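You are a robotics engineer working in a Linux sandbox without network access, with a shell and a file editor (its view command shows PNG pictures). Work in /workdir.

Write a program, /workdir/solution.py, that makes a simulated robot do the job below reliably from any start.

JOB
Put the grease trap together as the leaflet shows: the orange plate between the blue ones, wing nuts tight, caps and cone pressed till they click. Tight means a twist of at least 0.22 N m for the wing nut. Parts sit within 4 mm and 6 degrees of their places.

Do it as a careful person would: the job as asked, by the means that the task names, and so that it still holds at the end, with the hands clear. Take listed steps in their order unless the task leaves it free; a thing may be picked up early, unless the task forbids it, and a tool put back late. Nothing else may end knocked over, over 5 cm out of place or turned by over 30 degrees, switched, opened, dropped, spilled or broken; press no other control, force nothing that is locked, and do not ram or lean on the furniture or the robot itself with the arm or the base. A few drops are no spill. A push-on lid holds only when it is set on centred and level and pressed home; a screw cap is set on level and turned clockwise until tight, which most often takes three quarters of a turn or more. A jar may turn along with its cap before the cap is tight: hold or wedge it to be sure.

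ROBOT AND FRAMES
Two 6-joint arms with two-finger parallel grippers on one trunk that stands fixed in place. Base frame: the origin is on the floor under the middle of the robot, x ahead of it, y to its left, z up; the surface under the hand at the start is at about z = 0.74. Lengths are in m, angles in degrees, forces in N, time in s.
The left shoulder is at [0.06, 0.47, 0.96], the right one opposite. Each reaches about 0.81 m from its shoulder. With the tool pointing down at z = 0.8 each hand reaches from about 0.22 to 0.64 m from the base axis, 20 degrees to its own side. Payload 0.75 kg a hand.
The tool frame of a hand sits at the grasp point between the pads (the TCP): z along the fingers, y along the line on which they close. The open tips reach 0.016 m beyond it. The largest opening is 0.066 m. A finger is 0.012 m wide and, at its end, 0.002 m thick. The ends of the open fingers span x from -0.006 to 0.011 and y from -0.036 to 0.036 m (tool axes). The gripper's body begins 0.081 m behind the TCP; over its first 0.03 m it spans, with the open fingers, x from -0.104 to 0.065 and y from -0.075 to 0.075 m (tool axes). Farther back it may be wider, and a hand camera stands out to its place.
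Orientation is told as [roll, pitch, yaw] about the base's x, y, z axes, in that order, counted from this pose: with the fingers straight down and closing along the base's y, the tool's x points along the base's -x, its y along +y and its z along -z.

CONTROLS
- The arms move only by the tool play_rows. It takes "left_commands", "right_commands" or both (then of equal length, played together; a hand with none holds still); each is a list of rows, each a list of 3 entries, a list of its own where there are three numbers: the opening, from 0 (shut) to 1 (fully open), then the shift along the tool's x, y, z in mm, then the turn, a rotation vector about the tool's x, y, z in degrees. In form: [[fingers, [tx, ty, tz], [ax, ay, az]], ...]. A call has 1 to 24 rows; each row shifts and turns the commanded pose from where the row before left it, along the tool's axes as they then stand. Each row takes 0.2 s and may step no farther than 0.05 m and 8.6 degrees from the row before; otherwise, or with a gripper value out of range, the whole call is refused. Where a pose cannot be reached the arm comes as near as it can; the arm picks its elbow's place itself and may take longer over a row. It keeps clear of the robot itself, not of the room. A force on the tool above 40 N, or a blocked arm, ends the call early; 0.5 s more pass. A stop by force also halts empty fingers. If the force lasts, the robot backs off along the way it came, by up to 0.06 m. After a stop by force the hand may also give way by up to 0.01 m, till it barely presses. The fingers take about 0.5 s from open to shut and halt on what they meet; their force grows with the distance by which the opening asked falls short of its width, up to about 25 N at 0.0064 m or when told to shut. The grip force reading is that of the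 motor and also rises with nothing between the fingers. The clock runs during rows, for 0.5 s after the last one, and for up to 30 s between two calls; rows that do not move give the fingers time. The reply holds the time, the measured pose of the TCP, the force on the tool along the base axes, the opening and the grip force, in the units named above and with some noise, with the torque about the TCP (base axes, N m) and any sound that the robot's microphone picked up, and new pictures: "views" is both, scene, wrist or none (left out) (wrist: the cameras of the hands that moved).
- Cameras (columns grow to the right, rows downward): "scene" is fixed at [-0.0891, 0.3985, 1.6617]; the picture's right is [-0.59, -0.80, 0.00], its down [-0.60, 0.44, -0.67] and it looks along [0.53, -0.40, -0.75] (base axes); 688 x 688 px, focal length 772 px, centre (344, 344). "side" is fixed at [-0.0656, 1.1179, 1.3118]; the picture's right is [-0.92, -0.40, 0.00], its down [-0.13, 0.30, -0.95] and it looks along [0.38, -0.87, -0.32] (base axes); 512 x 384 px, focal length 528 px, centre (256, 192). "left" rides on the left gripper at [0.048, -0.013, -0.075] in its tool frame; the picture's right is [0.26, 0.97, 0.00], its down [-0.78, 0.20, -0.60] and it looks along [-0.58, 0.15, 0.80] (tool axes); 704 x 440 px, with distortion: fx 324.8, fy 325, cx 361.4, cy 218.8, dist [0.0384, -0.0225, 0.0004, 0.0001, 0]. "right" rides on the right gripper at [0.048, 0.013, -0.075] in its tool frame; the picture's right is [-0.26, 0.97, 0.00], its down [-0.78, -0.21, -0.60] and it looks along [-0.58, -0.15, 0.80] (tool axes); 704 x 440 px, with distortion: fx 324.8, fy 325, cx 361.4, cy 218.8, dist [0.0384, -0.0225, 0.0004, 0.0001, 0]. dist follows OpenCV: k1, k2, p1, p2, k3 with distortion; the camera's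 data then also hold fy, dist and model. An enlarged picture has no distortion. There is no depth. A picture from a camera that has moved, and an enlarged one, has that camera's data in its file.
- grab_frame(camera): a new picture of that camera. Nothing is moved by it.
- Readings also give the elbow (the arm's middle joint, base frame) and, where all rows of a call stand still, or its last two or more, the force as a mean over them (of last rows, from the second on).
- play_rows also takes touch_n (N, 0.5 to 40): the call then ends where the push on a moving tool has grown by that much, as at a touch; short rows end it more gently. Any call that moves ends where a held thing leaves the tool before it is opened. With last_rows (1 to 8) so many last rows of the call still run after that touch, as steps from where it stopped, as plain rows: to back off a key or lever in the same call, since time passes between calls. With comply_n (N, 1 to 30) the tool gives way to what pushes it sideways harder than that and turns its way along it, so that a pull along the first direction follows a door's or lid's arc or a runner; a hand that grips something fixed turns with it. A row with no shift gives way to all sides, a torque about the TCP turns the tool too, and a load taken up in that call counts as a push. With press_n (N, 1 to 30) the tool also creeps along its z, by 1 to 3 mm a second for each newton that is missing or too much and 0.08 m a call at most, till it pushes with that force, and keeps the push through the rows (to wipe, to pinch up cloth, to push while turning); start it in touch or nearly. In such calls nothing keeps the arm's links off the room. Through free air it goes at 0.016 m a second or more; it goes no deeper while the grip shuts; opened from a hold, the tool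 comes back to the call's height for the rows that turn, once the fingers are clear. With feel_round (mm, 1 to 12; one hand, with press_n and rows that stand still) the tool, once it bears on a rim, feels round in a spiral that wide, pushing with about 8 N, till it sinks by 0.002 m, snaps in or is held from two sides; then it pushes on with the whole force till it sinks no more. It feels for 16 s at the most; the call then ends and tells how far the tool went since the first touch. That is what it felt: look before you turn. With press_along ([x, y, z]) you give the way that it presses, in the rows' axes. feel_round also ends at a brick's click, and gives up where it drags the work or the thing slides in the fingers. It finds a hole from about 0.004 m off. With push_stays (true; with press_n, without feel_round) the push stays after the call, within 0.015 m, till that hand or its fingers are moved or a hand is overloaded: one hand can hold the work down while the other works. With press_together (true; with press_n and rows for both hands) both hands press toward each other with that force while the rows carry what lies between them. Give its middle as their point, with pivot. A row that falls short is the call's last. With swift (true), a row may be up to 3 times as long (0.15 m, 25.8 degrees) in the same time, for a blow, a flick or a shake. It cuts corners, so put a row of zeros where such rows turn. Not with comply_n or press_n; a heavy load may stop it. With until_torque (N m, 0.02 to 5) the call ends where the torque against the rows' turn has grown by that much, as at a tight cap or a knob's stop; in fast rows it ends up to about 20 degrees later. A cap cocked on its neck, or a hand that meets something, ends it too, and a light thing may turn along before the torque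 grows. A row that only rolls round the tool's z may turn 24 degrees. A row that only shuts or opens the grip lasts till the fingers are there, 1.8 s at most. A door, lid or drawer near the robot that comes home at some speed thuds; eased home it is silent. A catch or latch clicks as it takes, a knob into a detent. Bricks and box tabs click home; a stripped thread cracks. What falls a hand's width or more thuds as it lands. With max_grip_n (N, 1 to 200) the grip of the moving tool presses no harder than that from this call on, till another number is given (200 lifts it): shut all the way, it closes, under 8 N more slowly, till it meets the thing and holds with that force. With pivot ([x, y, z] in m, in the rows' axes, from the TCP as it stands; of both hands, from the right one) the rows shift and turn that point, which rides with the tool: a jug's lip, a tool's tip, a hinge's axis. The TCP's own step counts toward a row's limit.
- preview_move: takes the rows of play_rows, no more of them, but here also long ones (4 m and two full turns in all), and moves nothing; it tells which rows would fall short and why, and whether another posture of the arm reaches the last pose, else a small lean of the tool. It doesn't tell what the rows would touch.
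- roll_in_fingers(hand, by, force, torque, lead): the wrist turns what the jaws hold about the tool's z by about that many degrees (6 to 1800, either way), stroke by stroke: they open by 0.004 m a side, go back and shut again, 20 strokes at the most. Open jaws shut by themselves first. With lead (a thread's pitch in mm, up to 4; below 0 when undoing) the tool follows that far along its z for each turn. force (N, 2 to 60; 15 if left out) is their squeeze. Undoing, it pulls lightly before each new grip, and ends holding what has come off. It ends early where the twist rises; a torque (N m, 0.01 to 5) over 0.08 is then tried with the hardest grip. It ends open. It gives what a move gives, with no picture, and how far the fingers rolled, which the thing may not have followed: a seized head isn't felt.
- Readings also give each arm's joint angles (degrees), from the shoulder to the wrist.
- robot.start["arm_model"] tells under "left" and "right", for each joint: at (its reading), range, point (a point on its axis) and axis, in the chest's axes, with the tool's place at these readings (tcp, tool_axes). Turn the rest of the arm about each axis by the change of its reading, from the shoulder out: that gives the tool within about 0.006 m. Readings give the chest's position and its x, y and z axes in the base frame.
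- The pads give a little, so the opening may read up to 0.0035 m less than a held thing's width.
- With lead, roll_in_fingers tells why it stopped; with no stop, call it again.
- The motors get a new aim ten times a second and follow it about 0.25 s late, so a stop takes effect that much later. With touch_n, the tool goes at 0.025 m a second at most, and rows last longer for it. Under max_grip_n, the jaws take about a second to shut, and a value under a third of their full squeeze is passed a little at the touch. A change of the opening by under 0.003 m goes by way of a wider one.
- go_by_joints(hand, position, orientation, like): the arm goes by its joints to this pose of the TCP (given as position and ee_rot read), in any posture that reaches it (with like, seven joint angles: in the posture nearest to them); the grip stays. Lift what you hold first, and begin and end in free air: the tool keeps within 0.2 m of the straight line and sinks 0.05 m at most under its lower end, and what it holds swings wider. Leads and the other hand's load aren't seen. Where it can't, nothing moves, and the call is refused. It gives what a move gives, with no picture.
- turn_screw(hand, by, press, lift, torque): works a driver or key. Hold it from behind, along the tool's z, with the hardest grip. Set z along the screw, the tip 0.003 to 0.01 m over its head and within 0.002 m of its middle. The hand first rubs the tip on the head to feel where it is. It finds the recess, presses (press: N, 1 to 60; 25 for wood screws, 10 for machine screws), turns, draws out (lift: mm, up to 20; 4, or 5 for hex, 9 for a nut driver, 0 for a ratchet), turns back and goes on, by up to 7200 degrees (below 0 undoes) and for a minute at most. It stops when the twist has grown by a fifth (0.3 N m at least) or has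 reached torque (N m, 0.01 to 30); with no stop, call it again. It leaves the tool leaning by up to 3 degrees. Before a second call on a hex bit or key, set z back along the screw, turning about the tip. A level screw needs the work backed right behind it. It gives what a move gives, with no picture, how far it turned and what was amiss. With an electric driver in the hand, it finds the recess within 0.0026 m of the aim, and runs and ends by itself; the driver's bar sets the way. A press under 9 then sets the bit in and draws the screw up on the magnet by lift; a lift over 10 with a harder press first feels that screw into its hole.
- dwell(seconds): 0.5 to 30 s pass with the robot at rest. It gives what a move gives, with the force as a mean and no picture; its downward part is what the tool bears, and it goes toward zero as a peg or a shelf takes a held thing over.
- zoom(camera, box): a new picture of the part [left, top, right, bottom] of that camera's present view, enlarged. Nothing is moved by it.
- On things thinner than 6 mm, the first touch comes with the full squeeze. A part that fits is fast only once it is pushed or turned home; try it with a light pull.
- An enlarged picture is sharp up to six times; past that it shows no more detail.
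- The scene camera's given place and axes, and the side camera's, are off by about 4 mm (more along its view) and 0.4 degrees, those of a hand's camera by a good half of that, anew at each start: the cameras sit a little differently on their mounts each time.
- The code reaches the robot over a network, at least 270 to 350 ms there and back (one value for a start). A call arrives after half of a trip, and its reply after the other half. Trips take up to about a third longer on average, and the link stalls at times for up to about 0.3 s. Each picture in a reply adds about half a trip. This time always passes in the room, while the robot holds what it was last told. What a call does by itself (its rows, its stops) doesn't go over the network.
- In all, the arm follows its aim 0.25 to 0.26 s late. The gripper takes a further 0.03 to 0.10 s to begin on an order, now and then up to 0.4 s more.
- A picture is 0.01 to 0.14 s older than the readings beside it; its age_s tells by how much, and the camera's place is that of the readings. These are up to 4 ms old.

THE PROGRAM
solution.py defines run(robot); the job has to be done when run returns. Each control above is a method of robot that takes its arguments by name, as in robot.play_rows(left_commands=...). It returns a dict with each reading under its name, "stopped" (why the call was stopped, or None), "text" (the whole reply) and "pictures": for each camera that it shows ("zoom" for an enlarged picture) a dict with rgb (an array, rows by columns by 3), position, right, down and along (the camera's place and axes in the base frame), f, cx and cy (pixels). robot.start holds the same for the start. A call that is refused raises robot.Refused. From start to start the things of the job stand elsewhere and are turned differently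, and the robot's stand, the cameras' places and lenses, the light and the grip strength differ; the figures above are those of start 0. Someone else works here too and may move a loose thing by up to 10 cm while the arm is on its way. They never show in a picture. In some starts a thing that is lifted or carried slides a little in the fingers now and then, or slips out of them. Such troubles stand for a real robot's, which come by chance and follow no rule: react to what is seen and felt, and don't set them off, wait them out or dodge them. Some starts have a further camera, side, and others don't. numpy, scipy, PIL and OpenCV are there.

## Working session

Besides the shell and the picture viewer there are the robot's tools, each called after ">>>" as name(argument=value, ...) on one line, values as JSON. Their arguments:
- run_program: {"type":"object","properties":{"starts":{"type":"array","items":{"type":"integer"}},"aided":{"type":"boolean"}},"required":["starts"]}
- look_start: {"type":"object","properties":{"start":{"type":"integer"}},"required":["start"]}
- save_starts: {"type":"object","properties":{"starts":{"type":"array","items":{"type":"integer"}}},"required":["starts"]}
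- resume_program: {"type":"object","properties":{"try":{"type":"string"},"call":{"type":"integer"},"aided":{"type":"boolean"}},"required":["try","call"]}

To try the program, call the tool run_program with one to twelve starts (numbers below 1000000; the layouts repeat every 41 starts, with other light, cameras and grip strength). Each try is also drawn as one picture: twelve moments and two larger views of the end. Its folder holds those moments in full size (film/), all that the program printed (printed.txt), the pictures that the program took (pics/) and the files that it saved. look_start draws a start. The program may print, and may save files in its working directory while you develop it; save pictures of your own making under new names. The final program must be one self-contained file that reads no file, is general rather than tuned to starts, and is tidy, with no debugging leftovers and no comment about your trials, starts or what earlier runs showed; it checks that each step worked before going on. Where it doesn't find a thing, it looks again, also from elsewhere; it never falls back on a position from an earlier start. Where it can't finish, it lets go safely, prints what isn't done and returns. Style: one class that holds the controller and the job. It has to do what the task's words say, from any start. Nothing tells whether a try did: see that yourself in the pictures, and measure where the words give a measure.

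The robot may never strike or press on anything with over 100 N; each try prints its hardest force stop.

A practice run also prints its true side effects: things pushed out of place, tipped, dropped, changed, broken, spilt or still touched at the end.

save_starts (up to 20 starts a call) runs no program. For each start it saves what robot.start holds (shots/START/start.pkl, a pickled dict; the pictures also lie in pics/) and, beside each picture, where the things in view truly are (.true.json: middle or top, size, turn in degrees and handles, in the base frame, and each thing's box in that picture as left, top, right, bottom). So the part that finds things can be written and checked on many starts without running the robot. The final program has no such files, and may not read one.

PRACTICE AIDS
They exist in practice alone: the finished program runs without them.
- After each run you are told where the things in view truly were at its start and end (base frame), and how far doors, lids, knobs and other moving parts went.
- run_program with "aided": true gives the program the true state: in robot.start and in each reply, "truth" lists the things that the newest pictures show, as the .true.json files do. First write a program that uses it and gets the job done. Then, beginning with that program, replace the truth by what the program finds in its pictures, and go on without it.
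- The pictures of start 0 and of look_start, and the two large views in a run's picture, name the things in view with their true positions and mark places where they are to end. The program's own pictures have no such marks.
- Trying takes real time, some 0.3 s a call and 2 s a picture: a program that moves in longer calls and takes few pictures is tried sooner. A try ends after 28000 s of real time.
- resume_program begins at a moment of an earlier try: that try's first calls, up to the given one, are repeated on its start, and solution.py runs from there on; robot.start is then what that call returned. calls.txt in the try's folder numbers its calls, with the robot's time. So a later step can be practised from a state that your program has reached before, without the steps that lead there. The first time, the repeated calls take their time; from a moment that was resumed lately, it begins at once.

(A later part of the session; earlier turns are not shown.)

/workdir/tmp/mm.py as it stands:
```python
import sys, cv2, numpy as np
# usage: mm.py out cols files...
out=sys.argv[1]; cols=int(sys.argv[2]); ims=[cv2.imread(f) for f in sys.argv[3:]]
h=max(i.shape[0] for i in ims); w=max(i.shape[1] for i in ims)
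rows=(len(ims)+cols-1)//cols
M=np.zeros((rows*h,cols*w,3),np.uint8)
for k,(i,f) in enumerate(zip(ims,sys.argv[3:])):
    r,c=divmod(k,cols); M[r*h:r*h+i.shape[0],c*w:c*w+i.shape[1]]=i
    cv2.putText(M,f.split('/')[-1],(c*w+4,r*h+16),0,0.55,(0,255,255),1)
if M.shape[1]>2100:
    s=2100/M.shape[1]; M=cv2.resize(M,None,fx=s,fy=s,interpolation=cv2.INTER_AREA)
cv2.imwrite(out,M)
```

View /workdir/tmp/m.png

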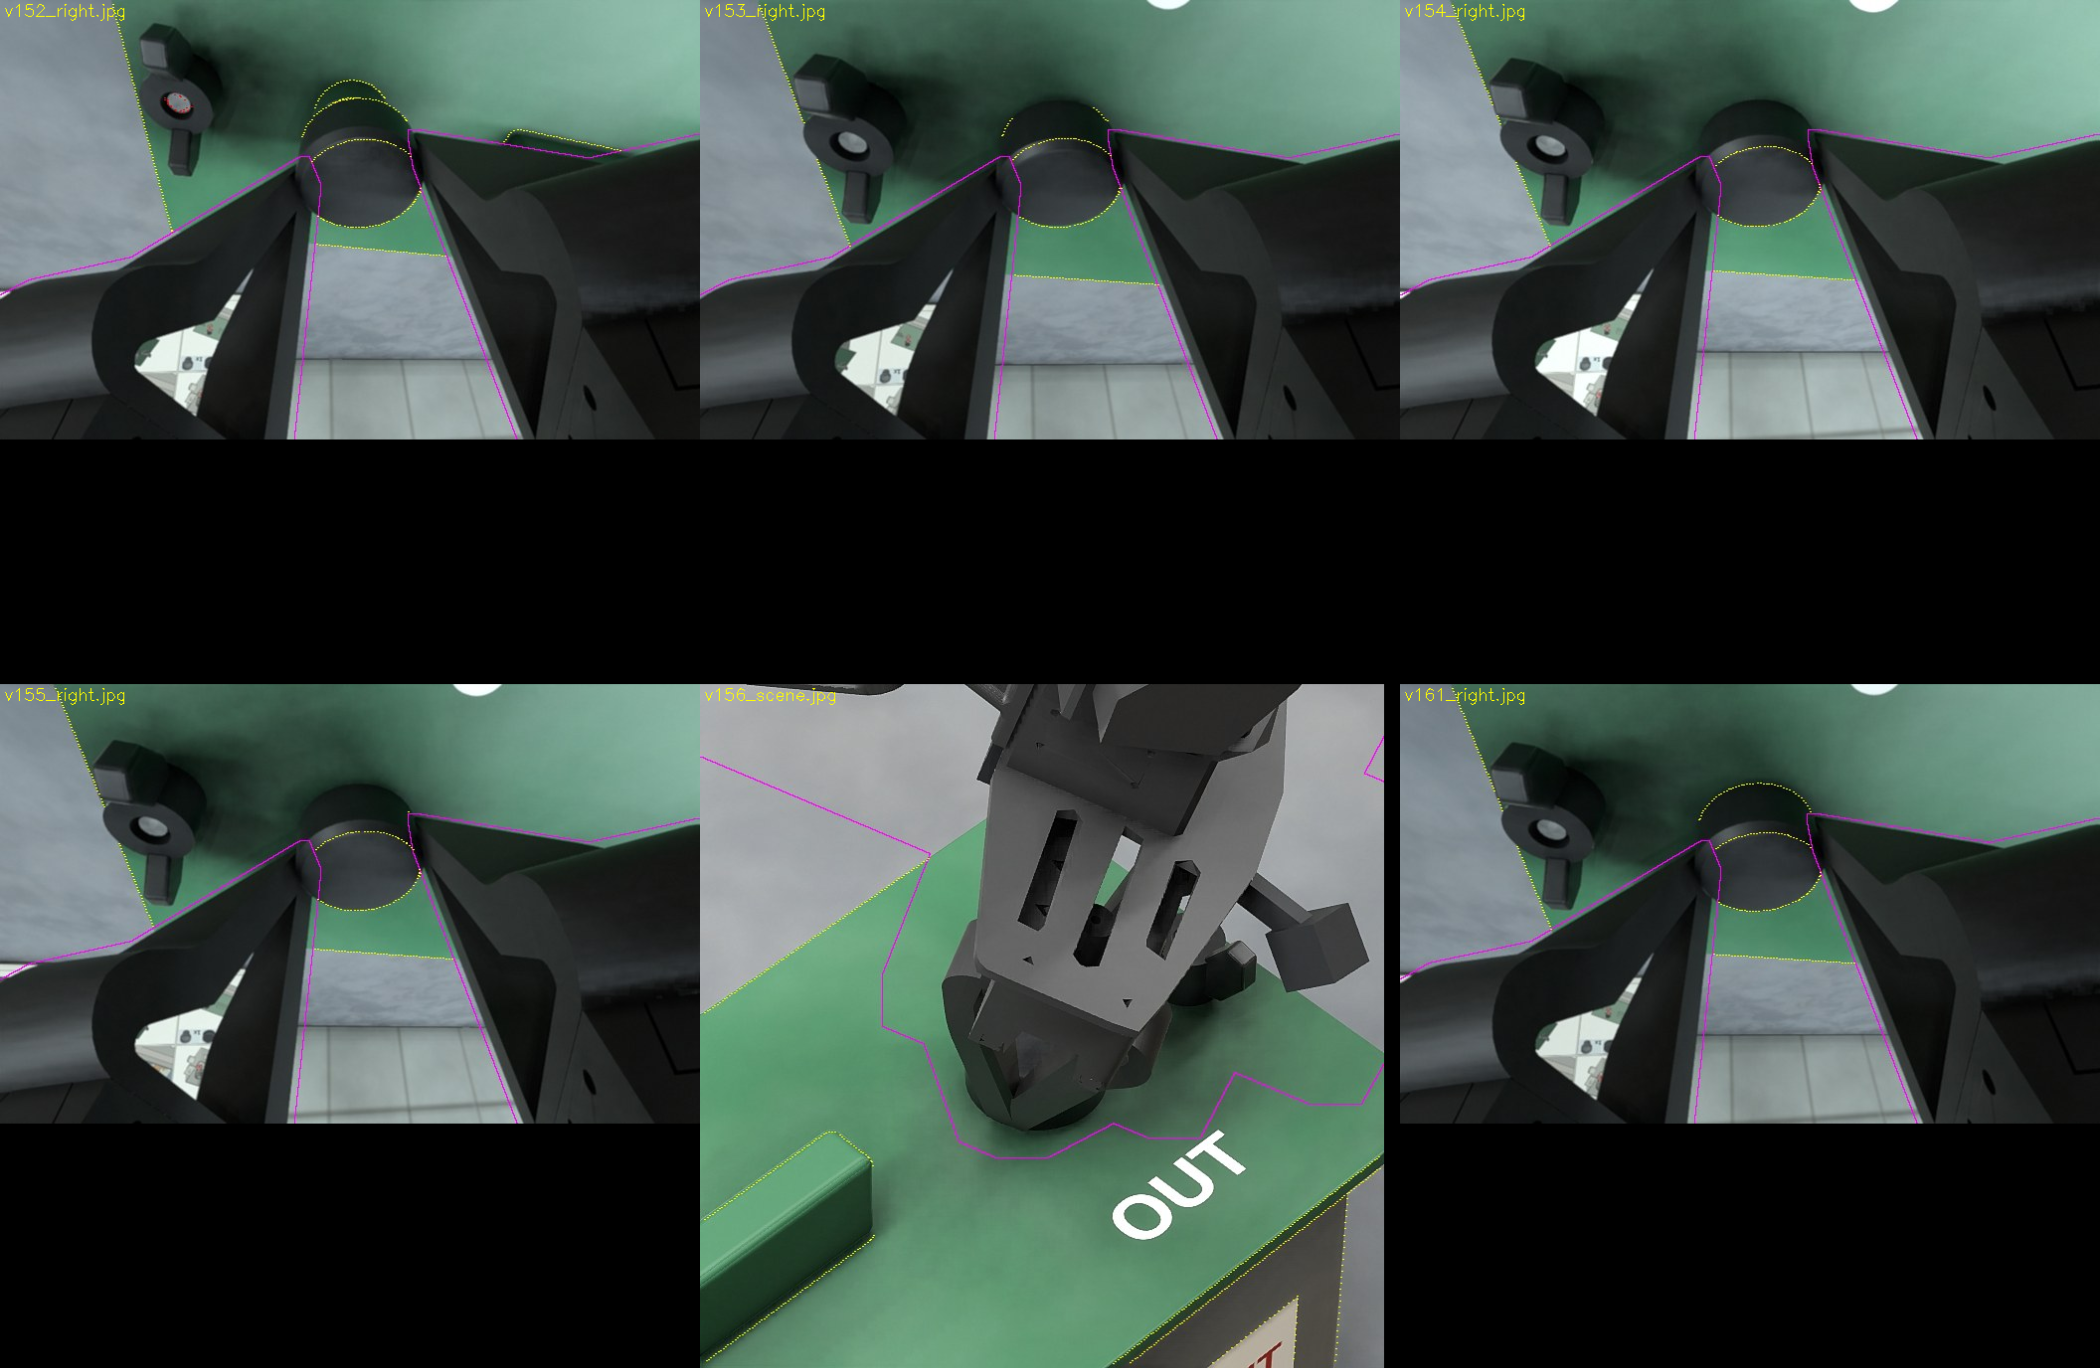

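```bash
cd /workdir/runs/032_start61 && awk '/FIND \{.pipe/{c++} c>=1' log.txt | grep -E "picture|pipe|SETBACK|confirm|->" | sed -E 's/step \[[^]]*\] \[[^]]*\]//' | cut -c1-120 | head -120
```

```text
[63 t146 r230] FIND {'pipe'}
[66 t158 r244] picture v024_scene.jpg
[67 t158 r247] picture v025_scene.jpg
[68 t158 r259] picture v026_scene.jpg
[69 t158 r261] picture v027_scene.jpg
[70 t158 r264] picture v028_scene.jpg
[71 t158 r296] picture v029_scene.jpg
[72 t158 r299] picture v030_scene.jpg
[73 t158 r301] picture v031_scene.jpg
[74 t158 r303] picture v032_side.jpg
[75 t158 r305] picture v033_side.jpg
[76 t158 r312] picture v034_side.jpg
[77 t158 r313] picture v035_side.jpg
[78 t158 r315] picture v036_side.jpg
[79 t158 r333] picture v037_side.jpg
[80 t158 r335] picture v038_side.jpg
[81 t158 r337] picture v039_side.jpg
[82 t158 r338] picture v040_side.jpg
[85 t217 r351] picture v041_right.jpg
[86 t217 r354] picture v042_right.jpg
[87 t217 r363] picture v043_right.jpg
[88 t217 r365] picture v044_right.jpg
[89 t217 r367] picture v045_right.jpg
[89 t217 r368]    pipe       ok  m0.51 n105 s2  | est-true [636.08 443.32 867.9 ] yaw 70 lean 10.3/87
[91 t229 r373] picture v046_right.jpg
[91 t229 r374]    pipe       BAD m0.06 n198 s2  | est-true [636.12 443.25 867.78] yaw 70 lean 10.3/87
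[91 t229 r374] SETBACK that wasn't the pipe
[92 t231 r375] FIND {'pipe'}
[95 t241 r385] picture v047_scene.jpg
[96 t241 r389] picture v048_scene.jpg
[97 t241 r399] picture v049_scene.jpg
[98 t241 r402] picture v050_scene.jpg
[99 t241 r433] picture v051_scene.jpg
[100 t241 r435] picture v052_scene.jpg
[101 t241 r438] picture v053_scene.jpg
[102 t241 r440] picture v054_side.jpg
[103 t241 r442] picture v055_side.jpg
[104 t241 r449] picture v056_side.jpg
[105 t241 r451] picture v057_side.jpg
[106 t241 r453] picture v058_side.jpg
[106 t241 r453]    pipe       ok  m0.52 n48 s6  | est-true [556.18 463.   859.16] yaw -44 lean 65.1/87
[109 t285 r463] picture v059_right.jpg
[109 t285 r464]    pipe       BAD m0.12 n217 s3  | est-true [556.19 463.05 859.17] yaw -44 lean 65.1/87
[109 t285 r464] SETBACK that wasn't the pipe
[110 t288 r467] FIND {'pipe'}
[113 t298 r479] picture v060_scene.jpg
[114 t298 r482] picture v061_scene.jpg
[115 t298 r494] picture v062_scene.jpg
[116 t298 r497] picture v063_scene.jpg
[117 t298 r500] picture v064_scene.jpg
[118 t298 r532] picture v065_scene.jpg
[119 t298 r534] picture v066_scene.jpg
[120 t298 r537] picture v067_scene.jpg
[121 t298 r539] picture v068_scene.jpg
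[122 t298 r541] picture v069_side.jpg
[123 t298 r543] picture v070_side.jpg
[124 t298 r552] picture v071_side.jpg
[125 t298 r554] picture v072_side.jpg
[126 t298 r556] picture v073_side.jpg
[126 t298 r556]    pipe       BAD m0.37 n113 s1  | est-true [550.46 474.77 859.52] yaw -39 lean 66.4/87
[129 t346 r569] picture v074_right.jpg
[129 t346 r570]    pipe       BAD m0.13 n223 s2  | est-true [550.46 474.77 859.52] yaw -39 lean 66.4/87
[129 t346 r570] SETBACK that wasn't the pipe
[130 t348 r572] FIND {'pipe'}
[133 t358 r584] picture v075_scene.jpg
[134 t358 r587] picture v076_scene.jpg
[135 t358 r599] picture v077_scene.jpg
[136 t358 r602] picture v078_scene.jpg
[137 t358 r636] picture v079_scene.jpg
[138 t358 r638] picture v080_scene.jpg
[139 t358 r641] picture v081_scene.jpg
[140 t358 r644] picture v082_scene.jpg
[141 t358 r646] picture v083_side.jpg
[142 t358 r648] picture v084_side.jpg
[143 t358 r656] picture v085_side.jpg
[144 t358 r658] picture v086_side.jpg
[145 t358 r660] picture v087_side.jpg
[146 t358 r681] picture v088_side.jpg
[147 t358 r682] picture v089_side.jpg
[150 t420 r693] picture v090_right.jpg
[151 t420 r696] picture v091_right.jpg
[152 t420 r706] picture v092_right.jpg
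[153 t420 r708] picture v093_right.jpg
[154 t420 r710] picture v094_right.jpg
[155 t420 r713] picture v095_right.jpg
[156 t420 r730] picture v096_right.jpg
[157 t420 r731] picture v097_right.jpg
[159 t443 r737] picture v098_right.jpg
[160 t443 r740] picture v099_right.jpg
[161 t443 r750] picture v100_right.jpg
[162 t443 r764] picture v101_right.jpg
[163 t443 r766] picture v102_right.jpg
[165 t463 r771] picture v103_right.jpg
[166 t463 r776] picture v104_right.jpg
[167 t463 r786] picture v105_right.jpg
[168 t463 r789] picture v106_right.jpg
[169 t463 r809] picture v107_right.jpg
[174 t499 r830] picture v108_left.jpg
[175 t499 r833] picture v109_left.jpg
[176 t499 r839] picture v110_left.jpg
[177 t499 r855] picture v111_left.jpg
[179 t515 r863] picture v112_left.jpg
[180 t515 r866] picture v113_left.jpg
[181 t515 r869] picture v114_left.jpg
[182 t515 r881] picture v115_left.jpg
[184 t528 r888] picture v116_left.jpg
[185 t528 r892] picture v117_left.jpg
[186 t528 r901] picture v118_left.jpg
[187 t528 r921] picture v119_left.jpg
[188 t528 r923] picture v120_left.jpg
[189 t528 r926] picture v121_left.jpg
[190 t552 r932] SETBACK these can't be found: pipe
[191 t553 r934] FIND {'pipe'}
[192 t553 r936] picture v122_scene.jpg
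[193 t553 r939] picture v123_scene.jpg
[194 t553 r953] picture v124_scene.jpg
[195 t553 r957] picture v125_scene.jpg
[196 t553 r997] picture v126_scene.jpg
[197 t553 r999] picture v127_scene.jpg
[198 t553 r1002] picture v128_scene.jpg
```

```bash
cd /workdir/runs/032_start61 && awk '/FIND \{.pipe/{c++} c>=5' log.txt | grep -E "pipe  |SETBACK|confirm|->" -B1 | sed -E 's/step \[[^]]*\] \[[^]]*\]//' | cut -c1-120 | head -40; python ../../tmp/mm.py /workdir/tmp/m.png 3 v022* v023* v045*  v058* $(awk '/FIND \{.pipe/{c++} c>=6' log.txt | grep -B1 -E "pipe +ok" | grep -o "v[0-9]*_[a-z]*.jpg" | head -2)
```

```text
[216 t623 r1085] picture v144_right.jpg
[216 t623 r1085]    pipe       BAD m0.18 n15 s2  | est-true [653.08 460.16 835.37] yaw 57 lean 91.0/87
--
[218 t636 r1091]    lid        ok  m0.68 n219 s8  | est-true [ 4.74  2.22 -0.13] yaw 0 lean 0.1/0
[218 t636 r1091]    pipe       BAD m0.24 n136 s6  | est-true [653.08 460.16 835.37] yaw 57 lean 91.0/87
[218 t636 r1091] SETBACK that wasn't the pipe
--
[224 t648 r1123] picture v148_scene.jpg
[224 t648 r1124]    pipe       BAD m0.20 n323 s4  | est-true [586.75 505.64 860.12] yaw 63 lean 100.3/87
--
[227 t668 r1135]    lid        ok  m0.68 n291 s4  | est-true [ 4.72  2.15 -0.12] yaw 0 lean 0.1/0
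[227 t668 r1136]    pipe       ok  m0.50 n151 s6  | est-true [587.22 513.5  853.52] yaw 64 lean 99.9/87
--
[230 t679 r1148]    lid        ok  m0.74 n265 s2  | est-true [ 4.52  1.55 -0.13] yaw 0 lean 0.1/0
[230 t679 r1148]    pipe       ok  m0.46 n151 s15  | est-true [588.66 514.4  849.69] yaw 20 lean 101.5/87
--
[233 t686 r1153]  opening 0 [0.0]
[233 t686 r1153] SETBACK the fingers missed the pipe
--
[240 t696 r1165]    lid        ok  m0.72 n234 s3  | est-true [ 4.17 -0.07 -0.14] yaw 0 lean 0.1/0
[240 t696 r1165]    pipe       ok  m0.48 n148 s3  | est-true [588.53 513.99 850.55] yaw 17 lean 101.8/87
--
[243 t703 r1171]  opening 0 [0.2]
[243 t703 r1171] SETBACK the fingers missed the pipe
--
[250 t713 r1182]    lid        ok  m0.73 n257 s2  | est-true [ 4.18 -0.56 -0.13] yaw 0 lean 0.1/0
[250 t713 r1183]    pipe       ok  m0.46 n150 s1  | est-true [588.48 513.85 850.85] yaw 16 lean 101.8/87
--
[257 t724 r1192]  opening 0 [0.0]
[257 t724 r1192] SETBACK the fingers missed the pipe
--
[264 t735 r1205]    lid        ok  m0.73 n241 s2  | est-true [ 4.22 -0.67 -0.14] yaw 0 lean 0.1/0
[264 t735 r1205]    pipe       ok  m0.48 n144 s1  | est-true [588.46 513.83 850.85] yaw 16 lean 101.9/87
--
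[271 t747 r1216]  opening 0 [0.0]
[271 t747 r1216] SETBACK the fingers missed the pipe
--
[278 t757 r1228]    lid        ok  m0.73 n232 s2  | est-true [ 4.17 -0.68 -0.14] yaw 0 lean 0.1/0
[278 t757 r1229]    pipe       ok  m0.47 n148 s1  | est-true [588.42 513.78 850.97] yaw 16 lean 101.9/87
--
```

View /workdir/tmp/m.png

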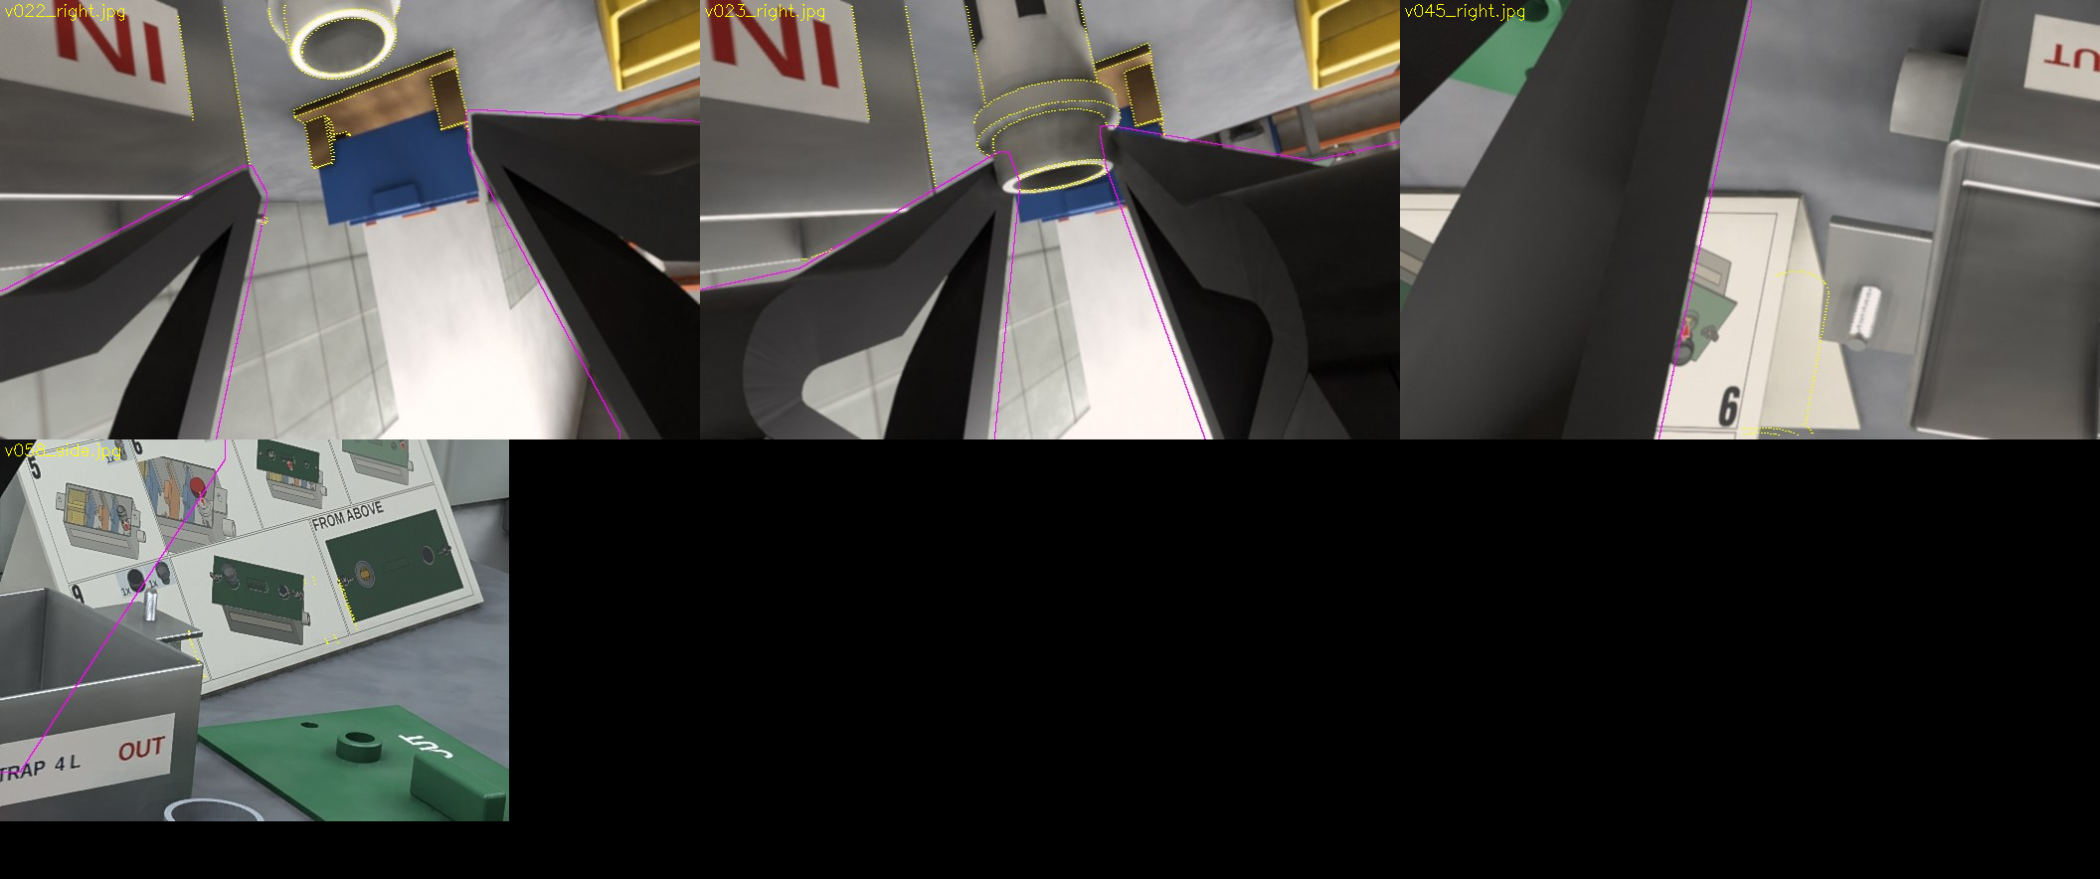

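```bash
cd /workdir/runs/032_start61 && awk '/TAKE nut out/{c++} c>=1' log.txt | grep -E "nut out|opening" | sed -E 's/step \[[^]]*\] \[[^]]*\]//' | cut -c1-120 | head -20; cd ..; grep -h -A12 "TAKE" 03[12]_start*/log.txt | grep -E "TAKE|opening 0" | paste - - | awk '{print $5,$6,$7,$8,$9,$NF}' | sort | uniq -c | head -60
```

```text
[389 t1041 r1684] TAKE nut out right tilt 45 cost 5.1
[395 t1065 r1710]    nut out    ok  m0.81 n232 s7  | est-true [ 4.47 -0.15 -0.12] yaw -0 lean 0.0/0
[403 t1077 r1721]  opening 0 [40.7]
[403 t1077 r1721] SETBACK the fingers missed the nut out
[406 t1081 r1726]  opening 48.7 [48.7]
[408 t1085 r1730] TAKE nut out right tilt 45 cost 5.1
[410 t1089 r1735]    nut out    ok  m0.87 n125 s8  | est-true [ 4.52 -1.06 -0.05] yaw 1 lean 0.0/0
[415 t1097 r1743]  opening 0 [40.7]
[415 t1097 r1743] SETBACK the fingers missed the nut out
[418 t1101 r1747]  opening 48.7 [48.9]
[420 t1105 r1752] TAKE nut out right tilt 45 cost 5.1
[422 t1108 r1757]    nut out    ok  m0.87 n124 s6  | est-true [ 4.55 -0.98 -0.  ] yaw 0 lean 0.1/0
[427 t1117 r1764]  opening 0 [40.9]
[427 t1117 r1764] SETBACK the fingers missed the nut out
[430 t1122 r1770]  opening 48.9 [48.9]
[432 t1126 r1776] TAKE nut out right tilt 45 cost 5.1
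[434 t1130 r1782]    nut out    ok  m0.87 n140 s3  | est-true [ 4.07 -1.05  0.04] yaw -0 lean 0.1/0
[442 t1142 r1793]  opening 0 [40.9]
[442 t1142 r1793] SETBACK the fingers missed the nut out
[445 t1146 r1799]  opening 48.9 [48.8]
      1 0 [10.7] [413 t834 r956] 3.0
      1 0 [10.9] [367 t762 r862] 2.3
      1 0 [11.0] [324 t696 r770] 3.6
      1 0 [11.0] [459 t907 r1046] 0.0
      1 0 [15.7] [564 t1153 r1447] 1.6
      1 0 [17.8] [389 t1041 r1684] 5.1
      1 0 [30.2] [490 t984 r1157] 0.4
      1 0 [30.3] [286 t628 r693] 0.2
      1 0 [38.5] [531 t1096 r1360] 1.0
      1 0 [38.7] [81 t197 r222] 1.2
      1 0 [39.3] [363 t983 r1606] 0.5
      1 0 [40.7]    [40.7]
      1 baffle in left tilt 10 [11.3]
      1 baffle in left tilt 35 [10.8]
      1 baffle out left tilt 28 [10.9]
      1 baffle out left tilt 35 [11.0]
      1 basket left tilt 0 cost 4.4
      1 basket left tilt 0 cost [11.1]
      1 basket left tilt 0 cost [11.4]
      1 basket left tilt 10 cost 0.4
      1 basket left tilt 10 cost 0.7
      1 cap right tilt 0 cost [38.3]
      1 cap right tilt 0 cost [38.7]
      1 cone right tilt 0 cost [49.6]
      1 cone right tilt 0 cost [50.2]
      1 cone right tilt 20 cost [49.3]
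      1 cone right tilt 35 cost [50.5]
      1 cone right tilt 42 cost [49.6]
      1 lid right tilt 20 cost [15.5]
      1 lid right tilt 20 cost [15.8]
      1 nut in left tilt 0 [17.4]
      6 nut in left tilt 0 [17.7]
      8 nut in left tilt 0 [17.8]
     10 nut in left tilt 0 [17.9]
      9 nut in left tilt 0 [18.0]
      4 nut in left tilt 0 [18.1]
      5 nut in left tilt 0 [18.2]
      1 nut in left tilt 10 [17.9]
      1 nut in left tilt 20 [40.9]
      1 nut in right tilt 10 [18.0]
      1 nut out right tilt 0 [17.7]
      1 nut out right tilt 0 [17.9]
      1 nut out right tilt 0 [18.2]
      2 nut out right tilt 10 [18.0]
      1 nut out right tilt 45 5.3
      1 nut out right tilt 45 [40.7]
      1 nut out right tilt 45 [40.9]
      1 pipe left tilt 10 cost [31.0]
      1 pipe right tilt 0 cost 0.0
      1 pipe right tilt 0 cost [30.7]
      1 pipe right tilt 10 cost 0.4
      1 pipe right tilt 35 cost 0.0
      1 pipe right tilt 49 cost 1.3
      4 pipe right tilt 49 cost [0.0]
      1 pipe right tilt 49 cost [0.2]
      1 vent right tilt 10 cost [34.1]
      1 vent right tilt 10 cost [34.4]
      1 vent right tilt 20 cost [34.8]
      1 weir left tilt 20 cost [10.7]
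      1 weir left tilt 20 cost [11.0]
```

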